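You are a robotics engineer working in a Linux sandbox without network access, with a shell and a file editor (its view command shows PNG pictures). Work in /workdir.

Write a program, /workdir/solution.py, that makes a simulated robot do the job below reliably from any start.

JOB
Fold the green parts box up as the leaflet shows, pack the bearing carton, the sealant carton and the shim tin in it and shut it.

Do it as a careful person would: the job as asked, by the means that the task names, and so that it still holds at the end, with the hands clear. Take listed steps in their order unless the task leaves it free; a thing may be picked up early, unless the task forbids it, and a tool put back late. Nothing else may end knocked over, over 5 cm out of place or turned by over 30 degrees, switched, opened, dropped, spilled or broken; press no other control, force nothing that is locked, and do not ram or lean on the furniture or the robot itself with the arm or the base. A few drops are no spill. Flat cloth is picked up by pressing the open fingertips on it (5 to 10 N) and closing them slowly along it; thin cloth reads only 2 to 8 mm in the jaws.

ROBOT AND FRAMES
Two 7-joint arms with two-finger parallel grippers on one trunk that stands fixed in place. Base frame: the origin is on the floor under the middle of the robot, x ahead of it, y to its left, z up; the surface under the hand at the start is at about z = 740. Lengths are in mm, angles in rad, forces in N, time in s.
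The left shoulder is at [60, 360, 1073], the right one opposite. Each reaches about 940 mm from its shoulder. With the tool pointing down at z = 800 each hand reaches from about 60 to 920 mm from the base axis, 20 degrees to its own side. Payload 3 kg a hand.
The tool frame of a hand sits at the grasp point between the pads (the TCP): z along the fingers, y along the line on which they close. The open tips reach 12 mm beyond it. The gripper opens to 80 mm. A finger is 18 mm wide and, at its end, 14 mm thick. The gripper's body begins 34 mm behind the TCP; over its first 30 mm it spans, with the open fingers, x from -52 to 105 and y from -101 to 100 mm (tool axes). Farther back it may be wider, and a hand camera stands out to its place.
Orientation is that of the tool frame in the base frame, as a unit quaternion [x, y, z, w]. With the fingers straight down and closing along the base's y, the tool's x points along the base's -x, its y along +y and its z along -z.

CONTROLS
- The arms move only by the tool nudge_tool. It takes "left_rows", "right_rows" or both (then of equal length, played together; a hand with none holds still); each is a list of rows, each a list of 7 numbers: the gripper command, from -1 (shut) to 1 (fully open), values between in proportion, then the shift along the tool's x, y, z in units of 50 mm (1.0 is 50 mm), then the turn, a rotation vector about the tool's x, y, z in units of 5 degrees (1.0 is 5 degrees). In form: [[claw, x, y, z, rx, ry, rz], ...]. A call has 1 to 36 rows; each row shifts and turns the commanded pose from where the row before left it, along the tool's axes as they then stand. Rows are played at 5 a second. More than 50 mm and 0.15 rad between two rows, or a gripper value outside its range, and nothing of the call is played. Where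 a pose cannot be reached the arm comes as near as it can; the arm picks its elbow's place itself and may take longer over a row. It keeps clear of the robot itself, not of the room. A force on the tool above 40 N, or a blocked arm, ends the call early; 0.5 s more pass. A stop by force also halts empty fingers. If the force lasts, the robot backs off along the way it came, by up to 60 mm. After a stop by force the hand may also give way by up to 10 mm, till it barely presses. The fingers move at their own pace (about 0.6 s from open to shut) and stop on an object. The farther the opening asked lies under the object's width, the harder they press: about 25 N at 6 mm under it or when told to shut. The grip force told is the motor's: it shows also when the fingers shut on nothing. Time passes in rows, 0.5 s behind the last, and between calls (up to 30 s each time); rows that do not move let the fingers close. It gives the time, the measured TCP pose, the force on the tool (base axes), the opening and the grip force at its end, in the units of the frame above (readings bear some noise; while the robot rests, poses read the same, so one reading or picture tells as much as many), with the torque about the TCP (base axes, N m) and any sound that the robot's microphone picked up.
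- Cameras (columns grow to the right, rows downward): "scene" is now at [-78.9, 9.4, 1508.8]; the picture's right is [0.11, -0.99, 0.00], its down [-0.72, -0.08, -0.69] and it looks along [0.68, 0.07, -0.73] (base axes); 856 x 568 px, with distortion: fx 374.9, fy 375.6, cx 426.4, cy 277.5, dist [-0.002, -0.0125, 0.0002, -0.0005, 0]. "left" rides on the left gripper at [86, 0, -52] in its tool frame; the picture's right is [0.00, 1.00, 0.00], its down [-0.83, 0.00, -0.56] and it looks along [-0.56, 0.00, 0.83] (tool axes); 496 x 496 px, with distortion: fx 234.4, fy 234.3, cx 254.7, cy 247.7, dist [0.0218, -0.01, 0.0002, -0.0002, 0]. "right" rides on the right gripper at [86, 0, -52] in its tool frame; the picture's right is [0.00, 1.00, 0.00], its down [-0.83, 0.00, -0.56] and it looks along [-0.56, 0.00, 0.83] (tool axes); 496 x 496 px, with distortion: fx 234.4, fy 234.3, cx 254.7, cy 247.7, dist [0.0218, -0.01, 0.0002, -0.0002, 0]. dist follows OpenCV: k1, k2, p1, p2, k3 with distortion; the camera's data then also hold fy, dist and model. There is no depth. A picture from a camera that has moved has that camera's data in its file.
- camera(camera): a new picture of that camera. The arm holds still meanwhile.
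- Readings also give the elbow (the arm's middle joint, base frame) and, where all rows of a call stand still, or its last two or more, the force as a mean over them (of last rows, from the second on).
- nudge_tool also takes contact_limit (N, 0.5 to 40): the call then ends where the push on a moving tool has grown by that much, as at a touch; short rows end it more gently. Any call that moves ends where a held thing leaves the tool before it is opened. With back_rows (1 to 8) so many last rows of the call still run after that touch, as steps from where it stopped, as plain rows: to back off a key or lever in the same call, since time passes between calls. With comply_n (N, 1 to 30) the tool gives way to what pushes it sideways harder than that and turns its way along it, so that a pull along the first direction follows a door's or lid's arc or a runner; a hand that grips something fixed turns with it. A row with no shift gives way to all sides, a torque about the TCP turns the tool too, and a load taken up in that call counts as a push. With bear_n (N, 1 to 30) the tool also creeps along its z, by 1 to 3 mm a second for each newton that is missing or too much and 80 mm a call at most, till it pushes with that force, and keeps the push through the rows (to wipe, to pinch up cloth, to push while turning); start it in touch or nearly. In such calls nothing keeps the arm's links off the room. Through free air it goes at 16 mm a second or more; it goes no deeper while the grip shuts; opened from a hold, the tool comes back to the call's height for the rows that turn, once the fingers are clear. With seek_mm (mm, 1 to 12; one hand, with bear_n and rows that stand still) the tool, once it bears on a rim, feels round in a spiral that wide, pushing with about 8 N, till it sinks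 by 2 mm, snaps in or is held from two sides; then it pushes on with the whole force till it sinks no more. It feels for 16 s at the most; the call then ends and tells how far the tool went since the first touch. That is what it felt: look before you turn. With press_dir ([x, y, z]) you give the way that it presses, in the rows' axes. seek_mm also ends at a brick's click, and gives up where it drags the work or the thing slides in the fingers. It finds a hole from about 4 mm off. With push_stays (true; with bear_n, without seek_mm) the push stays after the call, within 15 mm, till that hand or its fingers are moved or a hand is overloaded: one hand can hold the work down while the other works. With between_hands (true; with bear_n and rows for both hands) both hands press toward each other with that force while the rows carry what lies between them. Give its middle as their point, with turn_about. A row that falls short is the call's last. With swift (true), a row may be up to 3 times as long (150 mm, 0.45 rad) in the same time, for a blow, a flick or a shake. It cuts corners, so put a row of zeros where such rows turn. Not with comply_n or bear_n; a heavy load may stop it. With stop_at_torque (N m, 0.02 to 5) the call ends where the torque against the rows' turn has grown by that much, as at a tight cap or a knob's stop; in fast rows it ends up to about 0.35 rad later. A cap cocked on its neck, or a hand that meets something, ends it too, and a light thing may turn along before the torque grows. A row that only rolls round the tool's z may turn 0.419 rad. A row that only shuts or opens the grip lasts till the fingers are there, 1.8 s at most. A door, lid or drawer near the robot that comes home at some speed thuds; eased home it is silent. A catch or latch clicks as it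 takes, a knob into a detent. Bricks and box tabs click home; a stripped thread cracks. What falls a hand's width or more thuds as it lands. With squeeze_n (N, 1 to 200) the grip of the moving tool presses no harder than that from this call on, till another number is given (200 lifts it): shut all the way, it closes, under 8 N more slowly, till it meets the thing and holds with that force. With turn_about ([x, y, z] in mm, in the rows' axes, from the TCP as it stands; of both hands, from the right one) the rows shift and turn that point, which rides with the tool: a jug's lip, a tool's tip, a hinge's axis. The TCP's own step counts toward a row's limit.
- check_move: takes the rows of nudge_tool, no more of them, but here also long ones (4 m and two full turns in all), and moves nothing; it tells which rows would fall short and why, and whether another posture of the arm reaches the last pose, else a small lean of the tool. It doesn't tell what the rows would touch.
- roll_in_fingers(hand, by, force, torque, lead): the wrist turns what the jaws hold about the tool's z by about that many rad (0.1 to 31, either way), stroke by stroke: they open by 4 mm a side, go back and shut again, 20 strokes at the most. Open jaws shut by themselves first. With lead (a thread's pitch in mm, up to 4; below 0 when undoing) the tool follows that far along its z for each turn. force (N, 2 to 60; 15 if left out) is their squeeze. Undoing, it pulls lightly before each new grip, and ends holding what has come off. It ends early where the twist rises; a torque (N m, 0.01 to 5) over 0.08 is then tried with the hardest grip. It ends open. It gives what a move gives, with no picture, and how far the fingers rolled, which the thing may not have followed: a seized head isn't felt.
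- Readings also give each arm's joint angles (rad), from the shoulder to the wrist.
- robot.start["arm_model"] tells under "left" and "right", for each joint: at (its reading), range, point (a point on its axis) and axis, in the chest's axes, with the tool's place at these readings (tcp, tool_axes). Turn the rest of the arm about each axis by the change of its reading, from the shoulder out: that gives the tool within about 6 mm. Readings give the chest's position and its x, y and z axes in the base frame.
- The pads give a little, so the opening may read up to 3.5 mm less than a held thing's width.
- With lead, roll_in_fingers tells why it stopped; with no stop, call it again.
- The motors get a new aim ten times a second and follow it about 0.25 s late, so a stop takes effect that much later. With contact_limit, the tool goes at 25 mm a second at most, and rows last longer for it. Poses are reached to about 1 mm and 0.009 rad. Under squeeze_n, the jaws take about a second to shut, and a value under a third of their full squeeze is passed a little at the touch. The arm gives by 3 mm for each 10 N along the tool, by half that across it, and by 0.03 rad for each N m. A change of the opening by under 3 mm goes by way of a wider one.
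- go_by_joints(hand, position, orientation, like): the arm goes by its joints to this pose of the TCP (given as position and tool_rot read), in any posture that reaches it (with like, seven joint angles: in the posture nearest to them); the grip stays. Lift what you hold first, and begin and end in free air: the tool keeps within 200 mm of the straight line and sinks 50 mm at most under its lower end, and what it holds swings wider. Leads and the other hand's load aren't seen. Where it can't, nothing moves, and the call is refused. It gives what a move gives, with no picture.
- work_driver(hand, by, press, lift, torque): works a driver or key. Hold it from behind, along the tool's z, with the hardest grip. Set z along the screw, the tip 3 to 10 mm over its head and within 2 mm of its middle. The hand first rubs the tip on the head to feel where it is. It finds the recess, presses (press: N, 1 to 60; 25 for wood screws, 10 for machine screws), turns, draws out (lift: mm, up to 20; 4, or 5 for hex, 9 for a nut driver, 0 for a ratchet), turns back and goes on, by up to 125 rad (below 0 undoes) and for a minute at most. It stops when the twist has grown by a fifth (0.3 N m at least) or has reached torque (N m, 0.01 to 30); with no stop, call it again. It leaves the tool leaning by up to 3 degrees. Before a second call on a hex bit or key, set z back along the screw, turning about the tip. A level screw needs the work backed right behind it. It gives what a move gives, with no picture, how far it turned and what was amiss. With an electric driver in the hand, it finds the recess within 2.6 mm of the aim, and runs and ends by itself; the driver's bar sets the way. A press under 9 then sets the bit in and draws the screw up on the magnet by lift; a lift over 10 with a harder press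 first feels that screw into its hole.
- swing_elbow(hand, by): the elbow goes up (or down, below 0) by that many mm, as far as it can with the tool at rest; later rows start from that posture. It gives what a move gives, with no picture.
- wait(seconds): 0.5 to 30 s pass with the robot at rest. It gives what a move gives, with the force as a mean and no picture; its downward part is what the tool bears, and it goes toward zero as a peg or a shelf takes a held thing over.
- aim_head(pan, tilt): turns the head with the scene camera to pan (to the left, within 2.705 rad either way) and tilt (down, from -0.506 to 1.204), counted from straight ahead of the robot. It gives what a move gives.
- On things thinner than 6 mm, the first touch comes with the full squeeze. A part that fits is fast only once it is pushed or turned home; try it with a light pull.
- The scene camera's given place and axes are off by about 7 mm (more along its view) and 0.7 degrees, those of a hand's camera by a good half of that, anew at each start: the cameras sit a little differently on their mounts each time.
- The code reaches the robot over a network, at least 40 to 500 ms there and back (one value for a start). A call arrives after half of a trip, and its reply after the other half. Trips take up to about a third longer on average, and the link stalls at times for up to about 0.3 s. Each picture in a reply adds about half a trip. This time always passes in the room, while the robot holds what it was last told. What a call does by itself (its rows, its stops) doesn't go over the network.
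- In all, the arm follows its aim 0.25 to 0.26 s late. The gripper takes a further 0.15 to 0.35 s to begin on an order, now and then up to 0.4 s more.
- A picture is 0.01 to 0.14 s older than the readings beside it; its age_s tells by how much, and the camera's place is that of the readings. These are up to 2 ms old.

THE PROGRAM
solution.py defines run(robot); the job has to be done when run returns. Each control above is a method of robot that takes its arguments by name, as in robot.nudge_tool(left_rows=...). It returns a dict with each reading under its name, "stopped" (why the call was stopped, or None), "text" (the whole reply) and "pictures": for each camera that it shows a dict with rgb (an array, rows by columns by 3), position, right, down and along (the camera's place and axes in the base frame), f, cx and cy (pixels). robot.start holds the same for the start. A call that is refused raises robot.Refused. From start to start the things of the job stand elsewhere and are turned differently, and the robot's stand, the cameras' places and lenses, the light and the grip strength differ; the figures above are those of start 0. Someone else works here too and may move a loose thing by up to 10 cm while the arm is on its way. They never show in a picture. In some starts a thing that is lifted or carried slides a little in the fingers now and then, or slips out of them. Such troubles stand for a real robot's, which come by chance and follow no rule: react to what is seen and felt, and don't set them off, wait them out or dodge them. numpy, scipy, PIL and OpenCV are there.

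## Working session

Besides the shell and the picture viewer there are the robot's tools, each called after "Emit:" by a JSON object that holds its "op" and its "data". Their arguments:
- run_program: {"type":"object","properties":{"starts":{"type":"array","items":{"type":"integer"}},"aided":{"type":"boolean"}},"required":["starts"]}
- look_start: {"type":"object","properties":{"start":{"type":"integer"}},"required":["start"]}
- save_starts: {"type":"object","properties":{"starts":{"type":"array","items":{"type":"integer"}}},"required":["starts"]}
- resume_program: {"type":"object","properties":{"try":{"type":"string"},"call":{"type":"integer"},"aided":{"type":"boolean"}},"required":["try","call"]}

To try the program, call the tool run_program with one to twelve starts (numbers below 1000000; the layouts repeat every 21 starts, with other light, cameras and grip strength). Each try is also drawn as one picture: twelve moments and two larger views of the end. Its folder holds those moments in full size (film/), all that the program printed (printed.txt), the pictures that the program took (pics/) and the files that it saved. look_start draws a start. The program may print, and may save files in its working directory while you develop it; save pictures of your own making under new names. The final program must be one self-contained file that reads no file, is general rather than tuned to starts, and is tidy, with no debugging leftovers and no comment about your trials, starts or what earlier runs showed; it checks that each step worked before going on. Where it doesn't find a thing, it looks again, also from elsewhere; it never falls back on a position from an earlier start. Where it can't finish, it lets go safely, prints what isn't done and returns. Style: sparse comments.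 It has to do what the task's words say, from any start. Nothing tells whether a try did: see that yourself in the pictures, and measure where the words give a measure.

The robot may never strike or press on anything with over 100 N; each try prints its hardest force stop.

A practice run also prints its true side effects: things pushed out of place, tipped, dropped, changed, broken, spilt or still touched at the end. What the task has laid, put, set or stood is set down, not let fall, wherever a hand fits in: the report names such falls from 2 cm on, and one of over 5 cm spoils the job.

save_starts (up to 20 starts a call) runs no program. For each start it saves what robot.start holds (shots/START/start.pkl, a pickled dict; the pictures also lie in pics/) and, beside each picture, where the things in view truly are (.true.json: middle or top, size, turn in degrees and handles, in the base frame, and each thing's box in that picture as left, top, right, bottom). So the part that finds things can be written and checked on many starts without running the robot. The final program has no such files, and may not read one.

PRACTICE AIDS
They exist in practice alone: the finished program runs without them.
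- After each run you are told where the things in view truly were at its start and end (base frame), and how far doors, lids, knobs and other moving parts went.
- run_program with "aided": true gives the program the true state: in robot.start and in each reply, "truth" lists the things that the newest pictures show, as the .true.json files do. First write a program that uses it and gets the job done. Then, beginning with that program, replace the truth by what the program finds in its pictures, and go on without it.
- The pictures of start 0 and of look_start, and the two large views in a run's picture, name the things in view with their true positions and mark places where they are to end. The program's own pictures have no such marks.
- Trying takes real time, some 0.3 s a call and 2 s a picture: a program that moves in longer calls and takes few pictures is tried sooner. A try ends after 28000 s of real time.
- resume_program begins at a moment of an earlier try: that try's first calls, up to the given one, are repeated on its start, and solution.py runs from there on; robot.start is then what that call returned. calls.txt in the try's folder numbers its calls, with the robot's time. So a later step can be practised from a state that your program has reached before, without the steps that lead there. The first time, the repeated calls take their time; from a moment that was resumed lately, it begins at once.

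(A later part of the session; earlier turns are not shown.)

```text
truly, at the start (base frame, mm): green parts box middle [674.0, 250.0, 741.0], turned 27.0 degrees; bearing carton middle [595.0, 23.0, 749.0], turned 60.0 degrees; green parts box inside top [673.0, 252.0, 743.0], turned 27.0 degrees; sealant carton middle [658.0, -127.0, 750.0], turned -56.0 degrees; shim tin middle [859.0, -6.0, 749.0], turned -66.0 degrees; green parts box left back ear middle [513.0, 305.0, 741.0], turned to 0.0 degrees (shut 90.0, open 0.0); green parts box left side middle [569.0, 196.0, 741.0], turned to 0.0 degrees (shut 90.0, open 0.0); green parts box back wall middle [618.0, 360.0, 741.0], turned to -0.0 degrees (shut 90.0, open 0.0); green parts box left lid wing middle [466.0, 419.0, 741.0], turned to 0.0 degrees (shut 90.0, open 0.0); green parts box lid middle [564.0, 465.0, 741.0], turned to -0.0 degrees (shut 90.0, open 0.0); green parts box left front ear middle [625.0, 87.0, 741.0], turned to -0.0 degrees (shut 90.0, open 0.0); selector rail middle [576.0, -425.0, 759.0], turned -90.0 degrees; green parts box right back ear middle [723.0, 413.0, 741.0], turned to 0.0 degrees (shut 90.0, open 0.0); selector rail middle [620.0, -425.0, 759.0], turned -90.0 degrees; green parts box front wall middle [730.0, 141.0, 741.0], turned to -0.0 degrees (shut 90.0, open 0.0); green parts box right side middle [779.0, 304.0, 741.0], turned to 0.0 degrees (shut 90.0, open 0.0)
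truly, at the end (base frame, mm): green parts box wall top middle [648.0, -131.0, 795.0], turned to 85.1 degrees (shut 90.0, open 0.0); green parts box left lid wing middle [561.0, -33.0, 771.0], turned to 88.0 degrees (shut 90.0, open 0.0); green parts box left side middle [556.0, -37.0, 768.0], turned to 89.5 degrees (shut 90.0, open 0.0); green parts box left back ear middle [586.0, 56.0, 768.0], turned to 89.5 degrees (shut 90.0, open 0.0); green parts box inner wall middle [648.0, -127.0, 769.0], turned to 94.1 degrees (shut 90.0, open 0.0); green parts box front wall middle [648.0, -134.0, 768.0], turned to 89.5 degrees (shut 90.0, open 0.0); green parts box lid flap middle [648.0, -123.0, 768.0], turned to 86.1 degrees (shut 90.0, open 0.0); green parts box lid middle [648.0, -30.0, 792.0], turned to 93.7 degrees (shut 90.0, open 0.0); green parts box back wall middle [649.0, 60.0, 768.0], turned to 87.7 degrees (shut 90.0, open 0.0); green parts box right side middle [740.0, -38.0, 768.0], turned to 89.5 degrees (shut 90.0, open 0.0); selector rail middle [576.0, -425.0, 759.0], turned -90.0 degrees; selector rail middle [620.0, -425.0, 759.0], turned -90.0 degrees; selector rail middle [664.0, -425.0, 759.0], turned -90.0 degrees
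truly, parts that move: green parts box left back ear turns from 90 (shut) to 0 (open) degrees: 0 at the start, -27.9 to 143.4 on the way, 89.5 at the end; green parts box left side turns from 90 (shut) to 0 (open) degrees: 0 at the start, 0 to 146.7 on the way, 89.5 at the end; green parts box back wall turns from 90 (shut) to 0 (open) degrees: -0 at the start, -1.3 to 90.5 on the way, 87.7 at the end; green parts box left lid wing turns from 90 (shut) to 0 (open) degrees: 0 at the start, 0 to 147.7 on the way, 88 at the end; green parts box lid turns from 90 (shut) to 0 (open) degrees: -0 at the start, -0.4 to 93.7 on the way, 93.7 at the end; green parts box left front ear turns from 90 (shut) to 0 (open) degrees: -0 at the start, -27.9 to 143.2 on the way, 89.6 at the end; green parts box right back ear turns from 90 (shut) to 0 (open) degrees: 0 at the start, -27.9 to 146 on the way, 89.6 at the end; green parts box front wall turns from 90 (shut) to 0 (open) degrees: -0 at the start, -0 to 91.1 on the way, 89.5 at the end
The box is folded, packed and shut.

start 84: the program ran to its end; ended at 1001 s after 392 calls; force stops 0; side effects: none; picture: runs/076_start84/film.png
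truly, at the start (base frame, mm): green parts box middle [683.0, 203.0, 741.0], turned -16.0 degrees; bearing carton middle [581.0, -30.0, 749.0], turned 120.0 degrees; green parts box inside top [684.0, 205.0, 743.0], turned -16.0 degrees; sealant carton middle [765.0, -95.0, 750.0], turned -109.0 degrees; shim tin middle [614.0, -155.0, 749.0], turned 31.0 degrees; green parts box left side middle [570.0, 235.0, 741.0], turned to 0.0 degrees (shut 90.0, open 0.0); green parts box left front ear middle [536.0, 118.0, 741.0], turned to -0.0 degrees (shut 90.0, open 0.0); green parts box left back ear middle [603.0, 353.0, 741.0], turned to 0.0 degrees (shut 90.0, open 0.0); green parts box inner wall middle [633.0, 28.0, 741.0], turned to -0.0 degrees (shut 90.0, open 0.0); green parts box front wall middle [649.0, 85.0, 741.0], turned to -0.0 degrees (shut 90.0, open 0.0); green parts box wall top middle [641.0, 56.0, 741.0], turned to -0.0 degrees (shut 90.0, open 0.0); green parts box back wall middle [717.0, 322.0, 741.0], turned to -0.0 degrees (shut 90.0, open 0.0); green parts box right front ear middle [763.0, 53.0, 741.0], turned to -0.0 degrees (shut 90.0, open 0.0); selector rail middle [620.0, -525.0, 759.0], turned -90.0 degrees; selector rail middle [576.0, -525.0, 759.0], turned -90.0 degrees; selector rail middle [664.0, -525.0, 759.0], turned -90.0 degrees
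truly, at the end (base frame, mm): green parts box wall top middle [648.0, -131.0, 795.0], turned to 84.5 degrees (shut 90.0, open 0.0); green parts box left lid wing middle [560.0, -34.0, 773.0], turned to 88.2 degrees (shut 90.0, open 0.0); green parts box left side middle [556.0, -37.0, 768.0], turned to 89.4 degrees (shut 90.0, open 0.0); green parts box left back ear middle [585.0, 56.0, 768.0], turned to 89.5 degrees (shut 90.0, open 0.0); green parts box lid flap middle [648.0, -122.0, 772.0], turned to 87.2 degrees (shut 90.0, open 0.0); green parts box inner wall middle [648.0, -127.0, 769.0], turned to 94.7 degrees (shut 90.0, open 0.0); green parts box lid middle [648.0, -30.0, 794.0], turned to 92.6 degrees (shut 90.0, open 0.0); green parts box front wall middle [648.0, -134.0, 768.0], turned to 89.5 degrees (shut 90.0, open 0.0); green parts box back wall middle [647.0, 60.0, 768.0], turned to 87.6 degrees (shut 90.0, open 0.0); green parts box right side middle [739.0, -37.0, 768.0], turned to 89.3 degrees (shut 90.0, open 0.0)
truly, parts that move: green parts box left side turns from 90 (shut) to 0 (open) degrees: 0 at the start, 0 to 146.7 on the way, 89.4 at the end; green parts box left front ear turns from 90 (shut) to 0 (open) degrees: -0 at the start, -27.9 to 142.2 on the way, 89.6 at the end; green parts box left back ear turns from 90 (shut) to 0 (open) degrees: 0 at the start, -27.9 to 145.2 on the way, 89.5 at the end; green parts box inner wall turns from 90 (shut) to 0 (open) degrees: -0 at the start, -0.3 to 122.6 on the way, 94.7 at the end; green parts box front wall turns from 90 (shut) to 0 (open) degrees: -0 at the start, -0 to 91.4 on the way, 89.5 at the end; green parts box wall top turns from 90 (shut) to 0 (open) degrees: -0 at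 the start, -0.5 to 89.1 on the way, 84.5 at the end; green parts box back wall turns from 90 (shut) to 0 (open) degrees: -0 at the start, -1.6 to 90.5 on the way, 87.6 at the end; green parts box right front ear turns from 90 (shut) to 0 (open) degrees: -0 at the start, -31.8 to 143.3 on the way, 89.6 at the end
The box is folded, packed and shut.

start 85: the program ran to its end; ended at 1102 s after 421 calls; force stops 0; side effects: none; picture: runs/076_start85/film.png
truly, at the start (base frame, mm): green parts box middle [653.0, 104.0, 741.0], turned -15.0 degrees; bearing carton middle [791.0, -126.0, 749.0], turned -171.0 degrees; green parts box inside top [653.0, 105.0, 743.0], turned -15.0 degrees; sealant carton middle [621.0, -254.0, 750.0], turned -156.0 degrees; shim tin middle [682.0, -146.0, 749.0], turned -31.0 degrees; green parts box left side middle [539.0, 135.0, 741.0], turned to 0.0 degrees (shut 90.0, open 0.0); green parts box left back ear middle [571.0, 253.0, 741.0], turned to 0.0 degrees (shut 90.0, open 0.0); green parts box back wall middle [685.0, 222.0, 741.0], turned to -0.0 degrees (shut 90.0, open 0.0); green parts box left front ear middle [506.0, 17.0, 741.0], turned to -0.0 degrees (shut 90.0, open 0.0); green parts box left lid wing middle [613.0, 368.0, 741.0], turned to 0.0 degrees (shut 90.0, open 0.0); green parts box front wall middle [620.0, -15.0, 741.0], turned to -0.0 degrees (shut 90.0, open 0.0); green parts box lid middle [716.0, 336.0, 741.0], turned to 0.0 degrees (shut 90.0, open 0.0); green parts box wall top middle [612.0, -44.0, 741.0], turned to -0.0 degrees (shut 90.0, open 0.0); green parts box inner wall middle [604.0, -72.0, 741.0], turned to -0.0 degrees (shut 90.0, open 0.0); green parts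 box right side middle [767.0, 72.0, 741.0], turned to 0.0 degrees (shut 90.0, open 0.0); green parts box right back ear middle [799.0, 191.0, 741.0], turned to 0.0 degrees (shut 90.0, open 0.0)
truly, at the end (base frame, mm): green parts box wall top middle [660.0, -126.0, 795.0], turned to 83.9 degrees (shut 90.0, open 0.0); green parts box left lid wing middle [569.0, -32.0, 774.0], turned to 87.9 degrees (shut 90.0, open 0.0); green parts box left side middle [565.0, -36.0, 768.0], turned to 89.3 degrees (shut 90.0, open 0.0); green parts box lid flap middle [660.0, -118.0, 773.0], turned to 87.6 degrees (shut 90.0, open 0.0); green parts box left back ear middle [591.0, 58.0, 768.0], turned to 89.4 degrees (shut 90.0, open 0.0); green parts box inner wall middle [660.0, -123.0, 769.0], turned to 95.3 degrees (shut 90.0, open 0.0); green parts box front wall middle [660.0, -130.0, 768.0], turned to 89.5 degrees (shut 90.0, open 0.0); green parts box lid middle [656.0, -26.0, 795.0], turned to 92.1 degrees (shut 90.0, open 0.0); green parts box back wall middle [653.0, 65.0, 768.0], turned to 87.6 degrees (shut 90.0, open 0.0); green parts box right side middle [748.0, -30.0, 768.0], turned to 89.3 degrees (shut 90.0, open 0.0)
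truly, parts that move: green parts box left side turns from 90 (shut) to 0 (open) degrees: 0 at the start, 0 to 146.9 on the way, 89.3 at the end; green parts box left back ear turns from 90 (shut) to 0 (open) degrees: 0 at the start, -27.9 to 144.7 on the way, 89.4 at the end; green parts box back wall turns from 90 (shut) to 0 (open) degrees: -0 at the start, -1.2 to 90.5 on the way, 87.6 at the end; green parts box left front ear turns from 90 (shut) to 0 (open) degrees: -0 at the start, -27.9 to 142.4 on the way, 89.6 at the end; green parts box left lid wing turns from 90 (shut) to 0 (open) degrees: 0 at the start, 0 to 147.4 on the way, 87.9 at the end; green parts box front wall turns from 90 (shut) to 0 (open) degrees: -0 at the start, -0 to 91.1 on the way, 89.5 at the end; green parts box lid turns from 90 (shut) to 0 (open) degrees: 0 at the start, -0.7 to 92.1 on the way, 92.1 at the end; green parts box wall top turns from 90 (shut) to 0 (open) degrees: -0 at the start, -0.6 to 88.9 on the way, 83.9 at the end
The box is folded, packed and shut.

start 86: the program ran to its end; ended at 900 s after 369 calls; force stops 0; side effects: none; picture: runs/076_start86/film.png
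truly, at the start (base frame, mm): green parts box middle [682.0, 163.0, 741.0], turned 4.0 degrees; bearing carton middle [619.0, -213.0, 749.0], turned -179.0 degrees; green parts box inside top [682.0, 165.0, 743.0], turned 4.0 degrees; sealant carton middle [574.0, -72.0, 750.0], turned 82.0 degrees; shim tin middle [826.0, -283.0, 749.0], turned -15.0 degrees; green parts box back wall middle [673.0, 286.0, 741.0], turned to -0.0 degrees (shut 90.0, open 0.0); green parts box left back ear middle [555.0, 277.0, 741.0], turned to 0.0 degrees (shut 90.0, open 0.0); green parts box left side middle [564.0, 154.0, 741.0], turned to 0.0 degrees (shut 90.0, open 0.0); green parts box lid middle [664.0, 404.0, 741.0], turned to 0.0 degrees (shut 90.0, open 0.0); green parts box right back ear middle [791.0, 294.0, 741.0], turned to 0.0 degrees (shut 90.0, open 0.0); green parts box left lid wing middle [556.0, 399.0, 741.0], turned to 0.0 degrees (shut 90.0, open 0.0); green parts box right side middle [800.0, 172.0, 741.0], turned to 0.0 degrees (shut 90.0, open 0.0); green parts box front wall middle [691.0, 40.0, 741.0], turned to -0.0 degrees (shut 90.0, open 0.0); green parts box left front ear middle [573.0, 32.0, 741.0], turned to -0.0 degrees (shut 90.0, open 0.0); green parts box right lid wing middle [771.0, 415.0, 741.0], turned to 0.0 degrees (shut 90.0, open 0.0); green parts box wall top middle [693.0, 10.0, 741.0], turned to -0.0 degrees (shut 90.0, open 0.0)
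truly, at the end (base frame, mm): green parts box wall top middle [652.0, -128.0, 795.0], turned to 84.5 degrees (shut 90.0, open 0.0); green parts box left lid wing middle [564.0, -32.0, 773.0], turned to 88.0 degrees (shut 90.0, open 0.0); green parts box left side middle [560.0, -35.0, 768.0], turned to 89.3 degrees (shut 90.0, open 0.0); green parts box lid flap middle [652.0, -120.0, 772.0], turned to 87.2 degrees (shut 90.0, open 0.0); green parts box left back ear middle [588.0, 58.0, 768.0], turned to 89.5 degrees (shut 90.0, open 0.0); green parts box inner wall middle [652.0, -124.0, 769.0], turned to 94.7 degrees (shut 90.0, open 0.0); green parts box front wall middle [652.0, -131.0, 768.0], turned to 89.5 degrees (shut 90.0, open 0.0); green parts box lid middle [651.0, -27.0, 794.0], turned to 92.5 degrees (shut 90.0, open 0.0); green parts box back wall middle [651.0, 63.0, 768.0], turned to 87.6 degrees (shut 90.0, open 0.0); green parts box right side middle [743.0, -34.0, 768.0], turned to 89.3 degrees (shut 90.0, open 0.0)
truly, parts that move: green parts box back wall turns from 90 (shut) to 0 (open) degrees: -0 at the start, -1.2 to 90.5 on the way, 87.6 at the end; green parts box left back ear turns from 90 (shut) to 0 (open) degrees: 0 at the start, -29.2 to 143.4 on the way, 89.5 at the end; green parts box left side turns from 90 (shut) to 0 (open) degrees: 0 at the start, 0 to 147.2 on the way, 89.3 at the end; green parts box lid turns from 90 (shut) to 0 (open) degrees: 0 at the start, -0.5 to 92.5 on the way, 92.5 at the end; green parts box right back ear turns from 90 (shut) to 0 (open) degrees: 0 at the start, -27.9 to 140.8 on the way, 89.6 at the end; green parts box left lid wing turns from 90 (shut) to 0 (open) degrees: 0 at the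 start, 0 to 149.3 on the way, 88 at the end; green parts box right side turns from 90 (shut) to 0 (open) degrees: 0 at the start, 0 to 146.8 on the way, 89.3 at the end; green parts box front wall turns from 90 (shut) to 0 (open) degrees: -0 at the start, -0 to 91.1 on the way, 89.5 at the end
The box is folded, packed and shut.

start 87: the program ran to its end; ended at 936 s after 383 calls; force stops 0; side effects: none; picture: runs/076_start87/film.png
truly, at the start (base frame, mm): green parts box middle [713.0, 41.0, 741.0], turned -1.0 degrees; bearing carton middle [582.0, -162.0, 749.0], turned 28.0 degrees; green parts box inside top [713.0, 43.0, 743.0], turned -1.0 degrees; sealant carton middle [629.0, -271.0, 750.0], turned 36.0 degrees; shim tin middle [930.0, -207.0, 749.0], turned -5.0 degrees; green parts box left back ear middle [597.0, 165.0, 741.0], turned to 0.0 degrees (shut 90.0, open 0.0); green parts box left lid wing middle [608.0, 287.0, 741.0], turned to 0.0 degrees (shut 90.0, open 0.0); green parts box back wall middle [715.0, 164.0, 741.0], turned to -0.0 degrees (shut 90.0, open 0.0); green parts box left side middle [595.0, 42.0, 741.0], turned to 0.0 degrees (shut 90.0, open 0.0); green parts box lid middle [716.0, 282.0, 741.0], turned to 0.0 degrees (shut 90.0, open 0.0); green parts box inner wall middle [711.0, -142.0, 741.0], turned to -0.0 degrees (shut 90.0, open 0.0); green parts box left front ear middle [594.0, -80.0, 741.0], turned to -0.0 degrees (shut 90.0, open 0.0); green parts box wall top middle [712.0, -112.0, 741.0], turned to -0.0 degrees (shut 90.0, open 0.0); green parts box right back ear middle [833.0, 162.0, 741.0], turned to 0.0 degrees (shut 90.0, open 0.0); green parts box lid flap middle [717.0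, 396.0, 741.0], turned to 0.0 degrees (shut 90.0, open 0.0); green parts box right lid wing middle [824.0, 285.0, 741.0], turned to 0.0 degrees (shut 90.0, open 0.0)
truly, at the end (base frame, mm): green parts box wall top middle [649.0, -125.0, 795.0], turned to 85.6 degrees (shut 90.0, open 0.0); green parts box left lid wing middle [562.0, -28.0, 774.0], turned to 87.9 degrees (shut 90.0, open 0.0); green parts box left side middle [558.0, -31.0, 768.0], turned to 89.3 degrees (shut 90.0, open 0.0); green parts box lid flap middle [649.0, -117.0, 773.0], turned to 87.6 degrees (shut 90.0, open 0.0); green parts box left back ear middle [587.0, 62.0, 768.0], turned to 89.4 degrees (shut 90.0, open 0.0); green parts box inner wall middle [649.0, -121.0, 769.0], turned to 93.6 degrees (shut 90.0, open 0.0); green parts box front wall middle [649.0, -128.0, 768.0], turned to 89.5 degrees (shut 90.0, open 0.0); green parts box lid middle [650.0, -24.0, 795.0], turned to 92.1 degrees (shut 90.0, open 0.0); green parts box back wall middle [650.0, 66.0, 768.0], turned to 87.6 degrees (shut 90.0, open 0.0); green parts box right lid wing middle [737.0, -28.0, 774.0], turned to 89.3 degrees (shut 90.0, open 0.0); green parts box right side middle [741.0, -32.0, 768.0], turned to 89.3 degrees (shut 90.0, open 0.0)
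truly, parts that move: green parts box left back ear turns from 90 (shut) to 0 (open) degrees: 0 at the start, -30.8 to 144.3 on the way, 89.4 at the end; green parts box left lid wing turns from 90 (shut) to 0 (open) degrees: 0 at the start, 0 to 146 on the way, 87.9 at the end; green parts box back wall turns from 90 (shut) to 0 (open) degrees: -0 at the start, -1.5 to 90.5 on the way, 87.6 at the end; green parts box left side turns from 90 (shut) to 0 (open) degrees: 0 at the start, 0 to 147.5 on the way, 89.3 at the end; green parts box lid turns from 90 (shut) to 0 (open) degrees: 0 at the start, -0.4 to 92.1 on the way, 92.1 at the end; green parts box inner wall turns from 90 (shut) to 0 (open) degrees: -0 at the start, -0.1 to 118.1 on the way, 93.6 at the end; green parts box left front ear turns from 90 (shut) to 0 (open) degrees: -0 at the start, -29.6 to 145.5 on the way, 89.6 at the end; green parts box wall top turns from 90 (shut) to 0 (open) degrees: -0 at the start, -0.4 to 89.4 on the way, 85.6 at the end
The box is folded, packed and shut.

start 88: the program ran to its end; ended at 1004 s after 440 calls; force stops 0; side effects: none; picture: runs/076_start88/film.png
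truly, at the start (base frame, mm): green parts box middle [718.0, 161.0, 741.0], turned -8.0 degrees; bearing carton middle [707.0, -130.0, 749.0], turned 48.0 degrees; green parts box inside top [718.0, 162.0, 743.0], turned -8.0 degrees; sealant carton middle [818.0, -137.0, 750.0], turned 145.0 degrees; shim tin middle [815.0, -269.0, 749.0], turned 160.0 degrees; green parts box left side middle [600.0, 176.0, 741.0], turned to 0.0 degrees (shut 90.0, open 0.0); green parts box left back ear middle [617.0, 298.0, 741.0], turned to 0.0 degrees (shut 90.0, open 0.0); green parts box left front ear middle [584.0, 55.0, 741.0], turned to -0.0 degrees (shut 90.0, open 0.0); selector rail middle [626.0, -575.0, 759.0], turned -90.0 degrees; green parts box back wall middle [734.0, 283.0, 741.0], turned to -0.0 degrees (shut 90.0, open 0.0); green parts box front wall middle [701.0, 38.0, 741.0], turned to -0.0 degrees (shut 90.0, open 0.0); selector rail middle [670.0, -575.0, 759.0], turned -90.0 degrees; green parts box wall top middle [697.0, 9.0, 741.0], turned to -0.0 degrees (shut 90.0, open 0.0); selector rail middle [714.0, -575.0, 759.0], turned -90.0 degrees; green parts box inner wall middle [693.0, -20.0, 741.0], turned to -0.0 degrees (shut 90.0, open 0.0); green parts box left lid wing middle [643.0, 417.0, 741.0], turned to 0.0 degrees (shut 90.0, open 0.0)
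truly, at the end (base frame, mm): green parts box middle [650.0, -35.0, 741.0], turned 0.0 degrees; green parts box wall top middle [649.0, -129.0, 795.0], turned to 84.9 degrees (shut 90.0, open 0.0); green parts box left lid wing middle [562.0, -31.0, 774.0], turned to 87.9 degrees (shut 90.0, open 0.0); green parts box left side middle [558.0, -35.0, 768.0], turned to 89.3 degrees (shut 90.0, open 0.0); green parts box lid flap middle [649.0, -120.0, 773.0], turned to 87.5 degrees (shut 90.0, open 0.0); green parts box left back ear middle [587.0, 59.0, 768.0], turned to 89.4 degrees (shut 90.0, open 0.0); green parts box inner wall middle [649.0, -125.0, 769.0], turned to 94.3 degrees (shut 90.0, open 0.0); green parts box lid middle [650.0, -28.0, 795.0], turned to 92.2 degrees (shut 90.0, open 0.0); green parts box front wall middle [649.0, -132.0, 768.0], turned to 89.5 degrees (shut 90.0, open 0.0); green parts box back wall middle [650.0, 63.0, 768.0], turned to 87.6 degrees (shut 90.0, open 0.0); green parts box right side middle [741.0, -35.0, 768.0], turned to 89.3 degrees (shut 90.0, open 0.0)
truly, parts that move: green parts box left side turns from 90 (shut) to 0 (open) degrees: 0 at the start, 0 to 146.8 on the way, 89.3 at the end; green parts box left back ear turns from 90 (shut) to 0 (open) degrees: 0 at the start, -27.9 to 145.3 on the way, 89.4 at the end; green parts box left front ear turns from 90 (shut) to 0 (open) degrees: -0 at the start, -27.9 to 143.9 on the way, 89.6 at the end; green parts box back wall turns from 90 (shut) to 0 (open) degrees: -0 at the start, -1.3 to 90.5 on the way, 87.6 at the end; green parts box front wall turns from 90 (shut) to 0 (open) degrees: -0 at the start, -0 to 91.3 on the way, 89.5 at the end; green parts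 box wall top turns from 90 (shut) to 0 (open) degrees: -0 at the start, -0.4 to 89.2 on the way, 84.9 at the end; green parts box inner wall turns from 90 (shut) to 0 (open) degrees: -0 at the start, -0 to 121.1 on the way, 94.3 at the end; green parts box left lid wing turns from 90 (shut) to 0 (open) degrees: 0 at the start, 0 to 147.6 on the way, 87.9 at the end
The box is folded, packed and shut.
```

View /workdir/runs/076_start78/film.png

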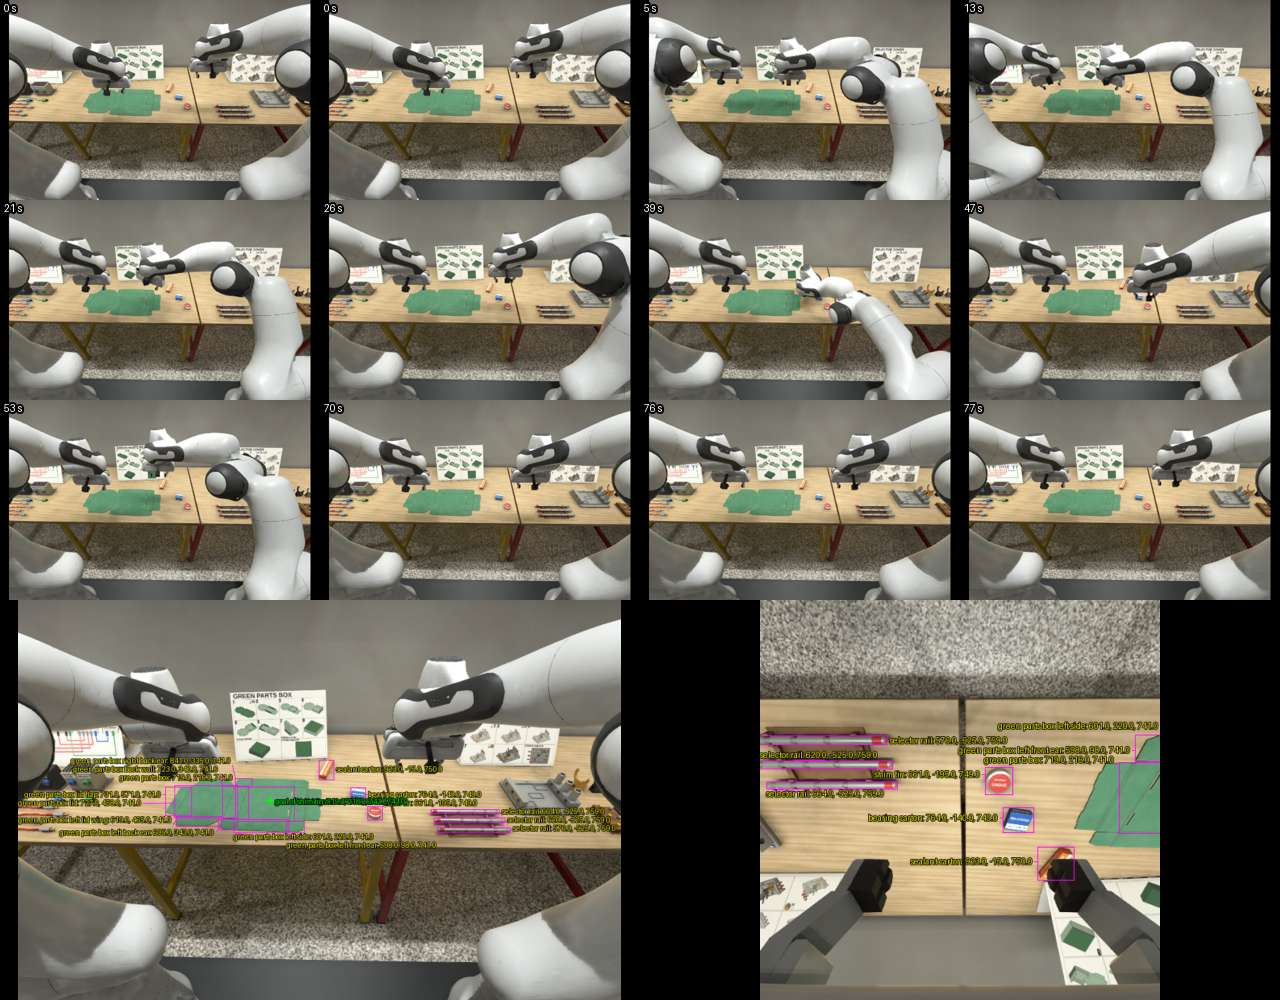

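```bash
cd /workdir && cat runs/076_start78/calls.txt | cut -c1-200; ls runs/076_start78/pics; cat src/d_pack.py; cat src/m_main.py
```

```text
1 0.2 s camera
2 0.6 s camera
3 0.9 s camera
4 5.1 s nudge_tool
5 5.3 s camera
6 5.6 s camera
7 9.3 s nudge_tool
8 9.5 s camera
9 9.9 s camera
10 12.9 s nudge_tool
11 13.2 s camera
12 13.5 s camera
13 20.6 s nudge_tool
14 25.9 s nudge_tool
15 26.3 s camera
16 29.5 s nudge_tool
17 29.8 s camera
18 32.2 s nudge_tool
19 34.3 s nudge_tool
20 37.0 s nudge_tool
21 39.2 s nudge_tool
22 41.1 s nudge_tool
23 43.8 s nudge_tool
24 44.0 s camera
25 47.1 s nudge_tool
26 47.3 s camera
27 49.9 s nudge_tool
28 50.2 s camera
29 52.8 s nudge_tool
30 53.0 s camera
31 56.1 s nudge_tool
32 56.3 s camera
33 70.1 s camera
34 75.7 s nudge_tool
35 76.6 s nudge_tool
000_left.json
000_left.png
000_right.json
000_right.png
000_scene.json
000_scene.png
001_scene.json
001_scene.png
002_left.json
002_left.png
003_right.json
003_right.png
005_left.json
005_left.png
007_right.json
007_right.png
009_left.json
009_left.png
010_right.json
010_right.png
013_left.json
013_left.png
014_right.json
014_right.png
019_right.json
019_right.png
021_right.json
021_right.png
030_right.json
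030_right.png
033_right.json
033_right.png
035_right.json
035_right.png
038_right.json
038_right.png
040_right.json
040_right.png
041_scene.json
041_scene.png


class Block(Frame):
    """An upright block on the table: a thing to pack, or something to keep clear of."""

    def __init__(self, x, y, yaw, size, floor=0):
        super().__init__(x, y, yaw)
        self.size, self.floor = vec(*size), floor

    def gap(self, points):
        out = np.abs(self.local(points) - [0, 0, self.floor + self.size[2] / 2]) - self.size / 2
        return (np.linalg.norm(np.maximum(out, 0), axis=1) + np.minimum(out[:, :2].max(axis=1), 0) * (out[:, 2] < 0)).min()

    def rim(self):
        t = np.linspace(-0.5, 0.5, 9)
        return self.origin + self.R.apply(np.array([(a, b, 0.3) for a in t for b in t if max(abs(a), abs(b)) == 0.5]) * self.size)


class Disc(Block):
    def gap(self, points):
        p = self.local(points)
        out = np.stack([np.hypot(p[:, 0], p[:, 1]) - self.size[0] / 2, p[:, 2] - self.floor - self.size[2]], axis=1)
        return (np.linalg.norm(np.maximum(out, 0), axis=1) + np.minimum(out.max(axis=1), 0)).min()

    def rim(self):
        return self.origin + np.array([(cosd(a), sind(a), 0.6) for a in range(0, 360, 15)]) * self.size / 2


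def thing_at(name, x, y, yaw, floor=0):
    return (Disc if name == 'shim tin' else Block)(x, y, yaw, THINGS[name][0], floor)


@cache
def hand_hull(width):
    fingers = [(x, s * (width / 2 + y), z) for x in (-9, 9) for s in (-1, 1) for y, z in ((0, TIP), (14, TIP), (14, -7), (26, -25))]
    body = [(x, y, -34) for x in (-20, 20) for y in np.linspace(-102, 102, 21)] + [(x, y, -34) for x in (-10, 0, 10) for y in (-102, 102)]
    mounts = [(x, y, -46) for x in (-55, -35, 50, 72, 105) for y in (-15, 15)]
    wrist = [(r * cosd(a), r * sind(a), z) for r, z in ((50, -100), (60, -150)) for a in range(0, 360, 30)]
    jaws = [(0, y, TIP) for y in np.linspace(-width / 2, width / 2, 15)]
    return np.array(fingers + body + mounts + wrist + jaws, float)


def in_reach(hand, p, R, spare=4):
    """Whether the arm is long enough for this pose and the wrist has the travel for it."""
    axis = R.apply(UP)
    d = np.append(SHOULDER[hand], 1073) - (p - 207 * axis)
    along = d @ axis
    yaw, lean = yaw_and_lean(hand, R)
    roll = wrap(yaw - np.degrees(np.arctan2(-d[1], -d[0])) - (45 if hand == 'right' else -45))
    cramped = np.linalg.norm(lean) > 23 and np.linalg.norm(p[:2] - SHOULDER[hand]) < 690
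    return np.hypot(along, np.linalg.norm(d - along * axis) - 88) < 719 - spare and abs(roll) < 154 and not cramped


class Packer:
    """Finds and moves the three things."""
    BERTHS = {'bearing carton': (-29, 31), 'sealant carton': (40, 1), 'shim tin': (-29, -35)}
    STANDS = {'bearing carton': (624, -240, 0), 'sealant carton': (708, -228, 90), 'shim tin': (792, -240, 0)}
    TIP_HEIGHT = 8

    def __init__(self, arms, eyes, room):
        self.arms, self.eyes, self.room = arms, eyes, room
        self.things, self.fixed, self.tray, self.held = {}, [], None, None
        self.margin, self.mishap = 3, False

    def in_tray(self, p):
        return self.tray is not None and np.abs(self.tray.local(p)[:2]).max() < 88

    def sight(self, view, name, least=0.72):
        score, x, y, _, yaw = find_thing(view, name)
        floor = 3 * self.in_tray(vec(x, y, TABLE))
        if floor:
            score, x, y, _, yaw = find_thing(view, name, floor)
        if score > least:
            self.things[name] = thing_at(name, x, y, yaw, floor)
        return score > least

    def survey(self, views, name):
        score, x, y, floor, yaw = survey_thing(views, name)
        ground = 3 * self.in_tray(vec(x, y, TABLE))
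        if score > 0.6:
            self.things[name] = thing_at(name, x, y, yaw, floor if floor > ground + 6 else ground)
        return score > 0.6

    def perched(self):
        """The things that lean on the tray or lie on another."""
        return [name for name, thing in self.things.items() if thing.floor > 3]

    def find(self):
        """Look for all three things, from one place after another."""
        missing = list(THINGS)
        spots = [(640, -140, 1000), (500, -130, 1000), (750, -140, 1000), (560, -260, 1020)]
        if self.tray:
            spots.insert(1, self.tray.point(15, -60, 230))
        else:
            spots.insert(3, (700, 20, 1000))
        views = []
        for spot in spots:
            self.arms.retire('right', vec(*spot))
            views += self.eyes.views('right')
            missing = [name for name in missing if not self.sight(views[-1], name)]
            if not (missing or self.mishap) and all(t.gap(self.things[name].rim()) > 2 for name in THINGS for t in self.others(name)):
                return
        missing = [name for name in THINGS if not self.survey(views, name) and name in missing]
        views += self.eyes.views('scene')
        for name in missing:
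            covered = name in self.things and any(self.things[n].gap(self.things[name].rim()) < 25 for n in self.perched() if n != name)
            if not covered and not self.sight(max(views, key=lambda view: find_thing(view, name)), name, 0.52):
                raise Trouble(f'the {name} was not found')

    def clear_of(self, name, hull):
        cell = np.clip((hull[:, :2] - BENCH[0, 0, :2]) / 4, 0, vec(*self.room.shape) - 1).astype(int)
        return self.room[cell[:, 0], cell[:, 1]].min() > 16 and all(t.gap(hull) > self.margin for t in self.others(name))

    def others(self, name):
        return [t for n, t in self.things.items() if n != name] + self.fixed

    def grasp(self, hand, name, thing, upright=False):
        """The best grasp (position, orientation, opening), or None. Far things are taken with the hand leant back."""
        length, width, _ = thing.size
        step = 15 if name == 'shim tin' else 90 if length == width else 180
        slack = 6 if name == 'shim tin' else length / 2 - 14
        home = inward(hand, thing.origin)[:2]
        stances = [(0, 0, 0)] if upright else list(product((0, 10, 20, 28, 35, 40, 45, 48), (0, 5, 9), (0, slack / 2, slack)))
        spares = (24, 12, 8) if thing.floor else (24, 12)
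        rises = (0, 4, 8) if thing.floor > 3 else (0, 4) if thing.floor else (0,)
        options = []
        for yaw, twist in product(thing.yaw + np.arange(0, 360, step), (0, -10, 10, -18, 18) if step == 90 and not upright else (0,)):
            yaw += twist
            x, y = vec(cosd(yaw), sind(yaw)), vec(-sind(yaw), cosd(yaw))
            x, y = x * np.sign(x @ home), y * np.sign(y @ home)
            for (lean, side, off), spare, rise in product(stances, spares[:1] if twist else spares, rises):
                cost = lean + 4 * (side + abs(twist)) + off / 3 + (24 - spare) * 2 + 8 * rise + abs(wrap(yaw - YAW_MID[hand])) / 30
                options.append((cost, yaw, lean * x + side * y, np.append(off * x, thing.floor + rise), width + spare))
        for _, yaw, lean, off, opening in sorted(options, key=lambda o: o[0]):
            R = attitude(yaw, lean)
            p = thing.origin + off + UP * (4 + tip_drop(R, opening) if lean.any() else TIP + self.TIP_HEIGHT)
            if in_reach(hand, p, R):
                hull = p + R.apply(hand_hull(opening))
                if hull[:, 2].min() > TABLE + 3.5 and self.clear_of(name, hull):
                    return p, R, opening

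    def holds(self, hand, name):
        return THINGS[name][0][1] - 13 < self.arms.opening(hand) < THINGS[name][0][1] + 4

    def take(self, hand, name, upright=False):
        """Take the thing after a close look at it; the hand's pose, or None if it has moved or slipped."""
        arms, self.mishap = self.arms, True
        for attempt in range(2):
            thought = self.things[name]
            grasp = self.grasp(hand, name, thought, upright)
            if not grasp:
                return None
            arms.fly({hand: (grasp[0] + 65 * UP, grasp[1], 80)})
            if name in self.perched():
                break
            if not self.sight(self.eyes.views(hand)[0], name, 0.6):
                # Glare may hide the colours, so it is looked at from farther back as well.
                arms.shift(hand, 70 * UP + 60 * inward(hand, grasp[0]), free=True)
                if not self.sight(self.eyes.views(hand)[0], name, 0.6):
                    return None
            if np.linalg.norm(self.things[name].origin - thought.origin) < 15:
                break
        else:
            return None
        grasp = self.grasp(hand, name, self.things[name], upright)
        if not grasp:
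            return None
        p, R, opening = grasp
        arms.fly({hand: (p + (65 if self.things[name].floor else 24) * UP, R, opening)}, 70)
        if not arms.go(hand, p, step=4, contact_limit=6):
            # A thing that leans on the tray stops the palm early, but may lie between the pads all the same.
            self.margin = min(self.margin + 2, 7)
            arms.shift(hand, 1.5 * UP)
        if arms.aim[hand][0][2] < p[2] + 30:
            arms.grip(hand, 0)
            if self.holds(hand, name):
                self.held, self.margin = (hand, name), 3
                return np.append(p[:2], arms.aim[hand][0][2]), R
            if abs(arms.opening(hand) - THINGS[name][0][2]) < 4:
                self.lay_flat(hand)
        self.release(hand, max(opening, arms.width[hand]))

    def lay_flat(self, hand):
        """Tip over the thing that stands on its edge between the fingers, toward free room."""
        p, R = self.arms.aim[hand]
        way, room = R.apply([0, 1, 0]), self.tray.origin if self.in_tray(p) else vec(700, -230, TABLE)
        self.arms.grip(hand, 70)
        self.arms.shift(hand, 50 * way * np.sign(way @ (room - p)), step=4, contact_limit=6)

    def release(self, hand, opening):
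        self.held = None
        self.arms.grip(hand, opening)
        self.arms.shift(hand, 75 * UP, free=True)

    def bring(self, hand, name, legs):
        """Carry the held thing leg by leg and set it down under the last pose, unless it is lost on the way."""
        arms = self.arms
        for leg in legs:
            for _ in range(2):
                if arms.play({hand: leg}, step=20, free=True, carrying=True) or not self.holds(hand, name):
                    break
            if not self.holds(hand, name):
                return self.release(hand, 70)
        arms.touch(hand, -(18 + self.things[name].floor) * UP, 2.5)
        self.release(hand, THINGS[name][0][1] + 9)
        self.mishap = name in self.perched()

    def astray(self, name, x, y, yaw):
        """How far this is from the thing's own stand beside the work."""
        x0, y0, yaw0 = self.STANDS[name]
        return np.hypot(x - x0, y - y0) + abs(wrap(yaw - yaw0, 0, 180 if name == 'sealant carton' else 90)) / 2 * (name != 'shim tin')

    def stand(self, hand, name, grasp, zones):
        """Where to put a thing out of the zones, or at least in easy reach: (cost, the thing there, the hand's pose) or None."""
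        thing, others = self.things[name], self.others(name)
        span = 180 if name == 'sealant carton' else 90
        spins = {0} if name == 'shim tin' else {wrap(-thing.yaw, 0, span), wrap(90 - thing.yaw, 0, span), 0}
        options = sorted((self.astray(name, x, y, thing.yaw + spin), x, y, spin) for x, y, spin in product(range(612, 850, 12), range(-264, 100, 12), spins))
        for avoided, room in ((zones, 30), (zones, 16), (zones[:1], 25)):
            for cost, x, y, spin in options:
                to = thing_at(name, x, y, thing.yaw + spin)
                rim = to.rim()
                if rim[:, 0].min() < 590 or rim[:, 1].min() < -296 or any(z.gap(rim) < 8 for z in avoided) or any(t.gap(rim) < room for t in others):
                    continue
                p, R = to.point(*thing.local(grasp[0])), turn(UP, spin) * grasp[1]
                if in_reach(hand, p, R) and self.clear_of(name, p + R.apply(hand_hull(thing.size[1] + 9))) and self.grasp('right', name, to, True):
                    return cost, to, (p, R)

    def awkward(self, names, zones=()):
        """Those of the things that lie in the zones or where the right hand can't take them upright."""
        return [n for n in names if any(z.gap(self.things[n].rim()) < 0 for z in zones) or not self.grasp('right', n, self.things[n], True)]

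    def next_move(self, pending, zones, depth):
        """(hand, name) for the first of so many moves after which nothing is pending, or None."""
        names, moves = pending(), []
        for name in names if len(names) == depth else THINGS if len(names) < depth else ():
            thing = self.things[name]
            for hand in () if self.in_tray(thing.origin) else HANDS[::-1]:
                grasp = self.grasp(hand, name, thing)
                stand = grasp and self.stand(hand, name, grasp, zones)
                in_the_way = any(n == name or thing.gap(self.things[n].rim()) < 25 for n in names)
                if stand and (in_the_way or stand[0] + 15 < self.astray(name, *thing.origin[:2], thing.yaw)):
                    moves.append((stand[0], name, hand, stand[1]))
                    break
        for _, name, hand, to in sorted(moves):
            thing, self.things[name] = self.things[name], to
            works = not pending() or self.next_move(pending, zones, depth - 1)
            self.things[name] = thing
            if works:
                return hand, name

    def make_way(self, pending, zones):
        arms = self.arms
        move = next(filter(None, (self.next_move(pending, zones, depth) for depth in range(1, 6))), None)
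        if not move:
            raise Trouble(f'the {pending()[0]} lies where it cannot be moved')
        hand, name = move
        if hand == 'left':
            arms.retire('right', vec(520, -330, 1000))
        grasp = self.take(hand, name)
        if grasp:
            p, R = (self.stand(hand, name, grasp, zones) or [grasp])[-1]
            path = arms.flight(hand, p + 14 * UP, R, 0, grasp[0][2] - TABLE - TIP + 30)
            self.bring(hand, name, [path[:1], path[1:-1], path[-1:]])
        if hand == 'left':
            arms.retire('left', vec(520, 330, 1000))

    def clear(self, zones):
        """Make room for folding; the first zone is the blank itself."""
        for _ in range(12):
            self.find()
            if not (self.perched() or self.awkward(THINGS, zones)):
                return
            try:
                self.make_way(self.perched if self.perched() else lambda: self.awkward(THINGS, zones), zones)
            except Miss:
                self.back_off()
        raise Trouble('no room could be made for folding')

    def back_off(self):
        if self.held:
            hand, name = self.held
            self.arms.touch(hand, (TABLE + TIP + 3 - self.arms.aim[hand][0][2]) * UP, 2.5)
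            self.release(hand, THINGS[name][0][1] + 12)

    def packed(self, name):
        return np.abs(self.tray.local(self.things[name].rim())[:, :2]).max() < 92

    def berth(self, name):
        """The hand's pose for setting the thing down in the tray, at its own place or the nearest free one."""
        inside = [t for n, t in self.things.items() if n != name and self.in_tray(t.origin)]
        places = sorted(product(range(-68, 69, 3), repeat=2), key=lambda q: np.hypot(*(vec(*q) - self.BERTHS[name])))
        for limit, yaw, (u, v) in product((76, 82), (90, 0), places):
            p, R = self.tray.point(u, v, 3 + TIP + self.TIP_HEIGHT), self.tray.tool(yaw)
            rim, fingers = thing_at(name, *p[:2], self.tray.yaw + yaw, 3).rim(), p + R.apply(hand_hull(THINGS[name][0][1] + 9)[:16])
            if np.abs(self.tray.local(rim)[:, :2]).max() < limit and np.abs(self.tray.local(fingers)[:, :2]).max() < 89:
                if all(t.gap(np.concatenate([rim, fingers])) > 2 for t in inside):
                    return p, R
        raise Trouble(f'there is no room left for the {name}')

    def put_in(self, name):
        p, R = self.berth(name)
        grasp = self.take('right', name, True)
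        if not grasp:
            return
        (start, Q), (u, v, _), half = grasp, self.tray.local(p), THINGS[name][0][0] / 2
        here, inside = self.tray.local(start), min(v, half - 70)

        def at(v, height):
            return self.tray.point(u, v, here[2] + height), R
        # The thing is carried high only to pass the front wall.
        legs = [[(start + (28 if here[1] < -175 and half < 40 else 69) * UP, Q)], [at(inside, 69), at(inside, 35), at(v, 35), at(v, 17)]]
        if not self.in_tray(start):
            legs.insert(1, [at(-112 - half, 69)])
        self.bring('right', name, legs)

    def pack(self, folder):
        walls = [(0, -93, 186, 10), (0, 96, 186, 10), (-97, 0, 10, 190), (97, 0, 10, 190)]
        set_down = set()
        for _ in range(14):
            if self.mishap:
                folder.look()
            box = self.tray = folder.box
            self.fixed = [Block(*box.point(u, v)[:2], box.yaw, (du, dv, 58 if v < 0 else 54)) for u, v, du, dv in walls]
            self.arms.retire('left', vec(520, 380, 1020))
            self.find()
            # A thing that has slipped into the tray is taken up again and set down, where the fingers fit.
            names = [n for n in THINGS if not self.packed(n) or not (n in set_down or self.awkward([n]))]
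            if not names:
                return
            name = min(names, key=lambda n: (n not in self.perched(), bool(self.awkward([n])), not self.packed(n)))
            try:
                if not self.awkward([name]):
                    self.put_in(name)
                    if not self.mishap:
                        set_down.add(name)
                else:
                    self.make_way(lambda: self.awkward([name]), [Block(*box.point(0, 130)[:2], box.yaw, (250, 510, 60))])
            except Miss:
                self.back_off()
        raise Trouble(f'the {name} could not be packed')


def work_zones(box):
    """What the blank and the hands sweep over while it is slid, folded and pulled."""
    zones = []
    for f in (box, between(box, BLANK_PLACE, 0.5)):
        zones += [Block(*f.point(0, 85)[:2], f.yaw, (300, 490, 60)), Block(*f.point(0, -190)[:2], f.yaw, (196, 110, 60))]
    return zones + [Block(635, 180, 0, (370, 680, 60))]


def run(robot):
    arms, eyes = Arms(robot), Eyes(robot)
    folder, packer = Folder(arms, eyes), None
    to_do = ['fold the box', 'pack it', 'shut it']
    try:
        views = folder.find_blank()
        packer = Packer(arms, eyes, room_map(views, folder.box))
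        arms.retire('left', vec(560, 380, 1000))
        packer.clear(work_zones(folder.box))
        folder.look()
        folder.fold()
        to_do.pop(0)
        packer.pack(folder)
        to_do.pop(0)
        folder.look()
        folder.shut()
        print('The box is folded, packed and shut.')
    except (Trouble, Miss, robot.Refused) as trouble:
        if packer:
            packer.back_off()
        folder.back_off()
        print(f"Not done: {', '.join(to_do)} ({str(trouble) or 'a move fell short'}).")
```

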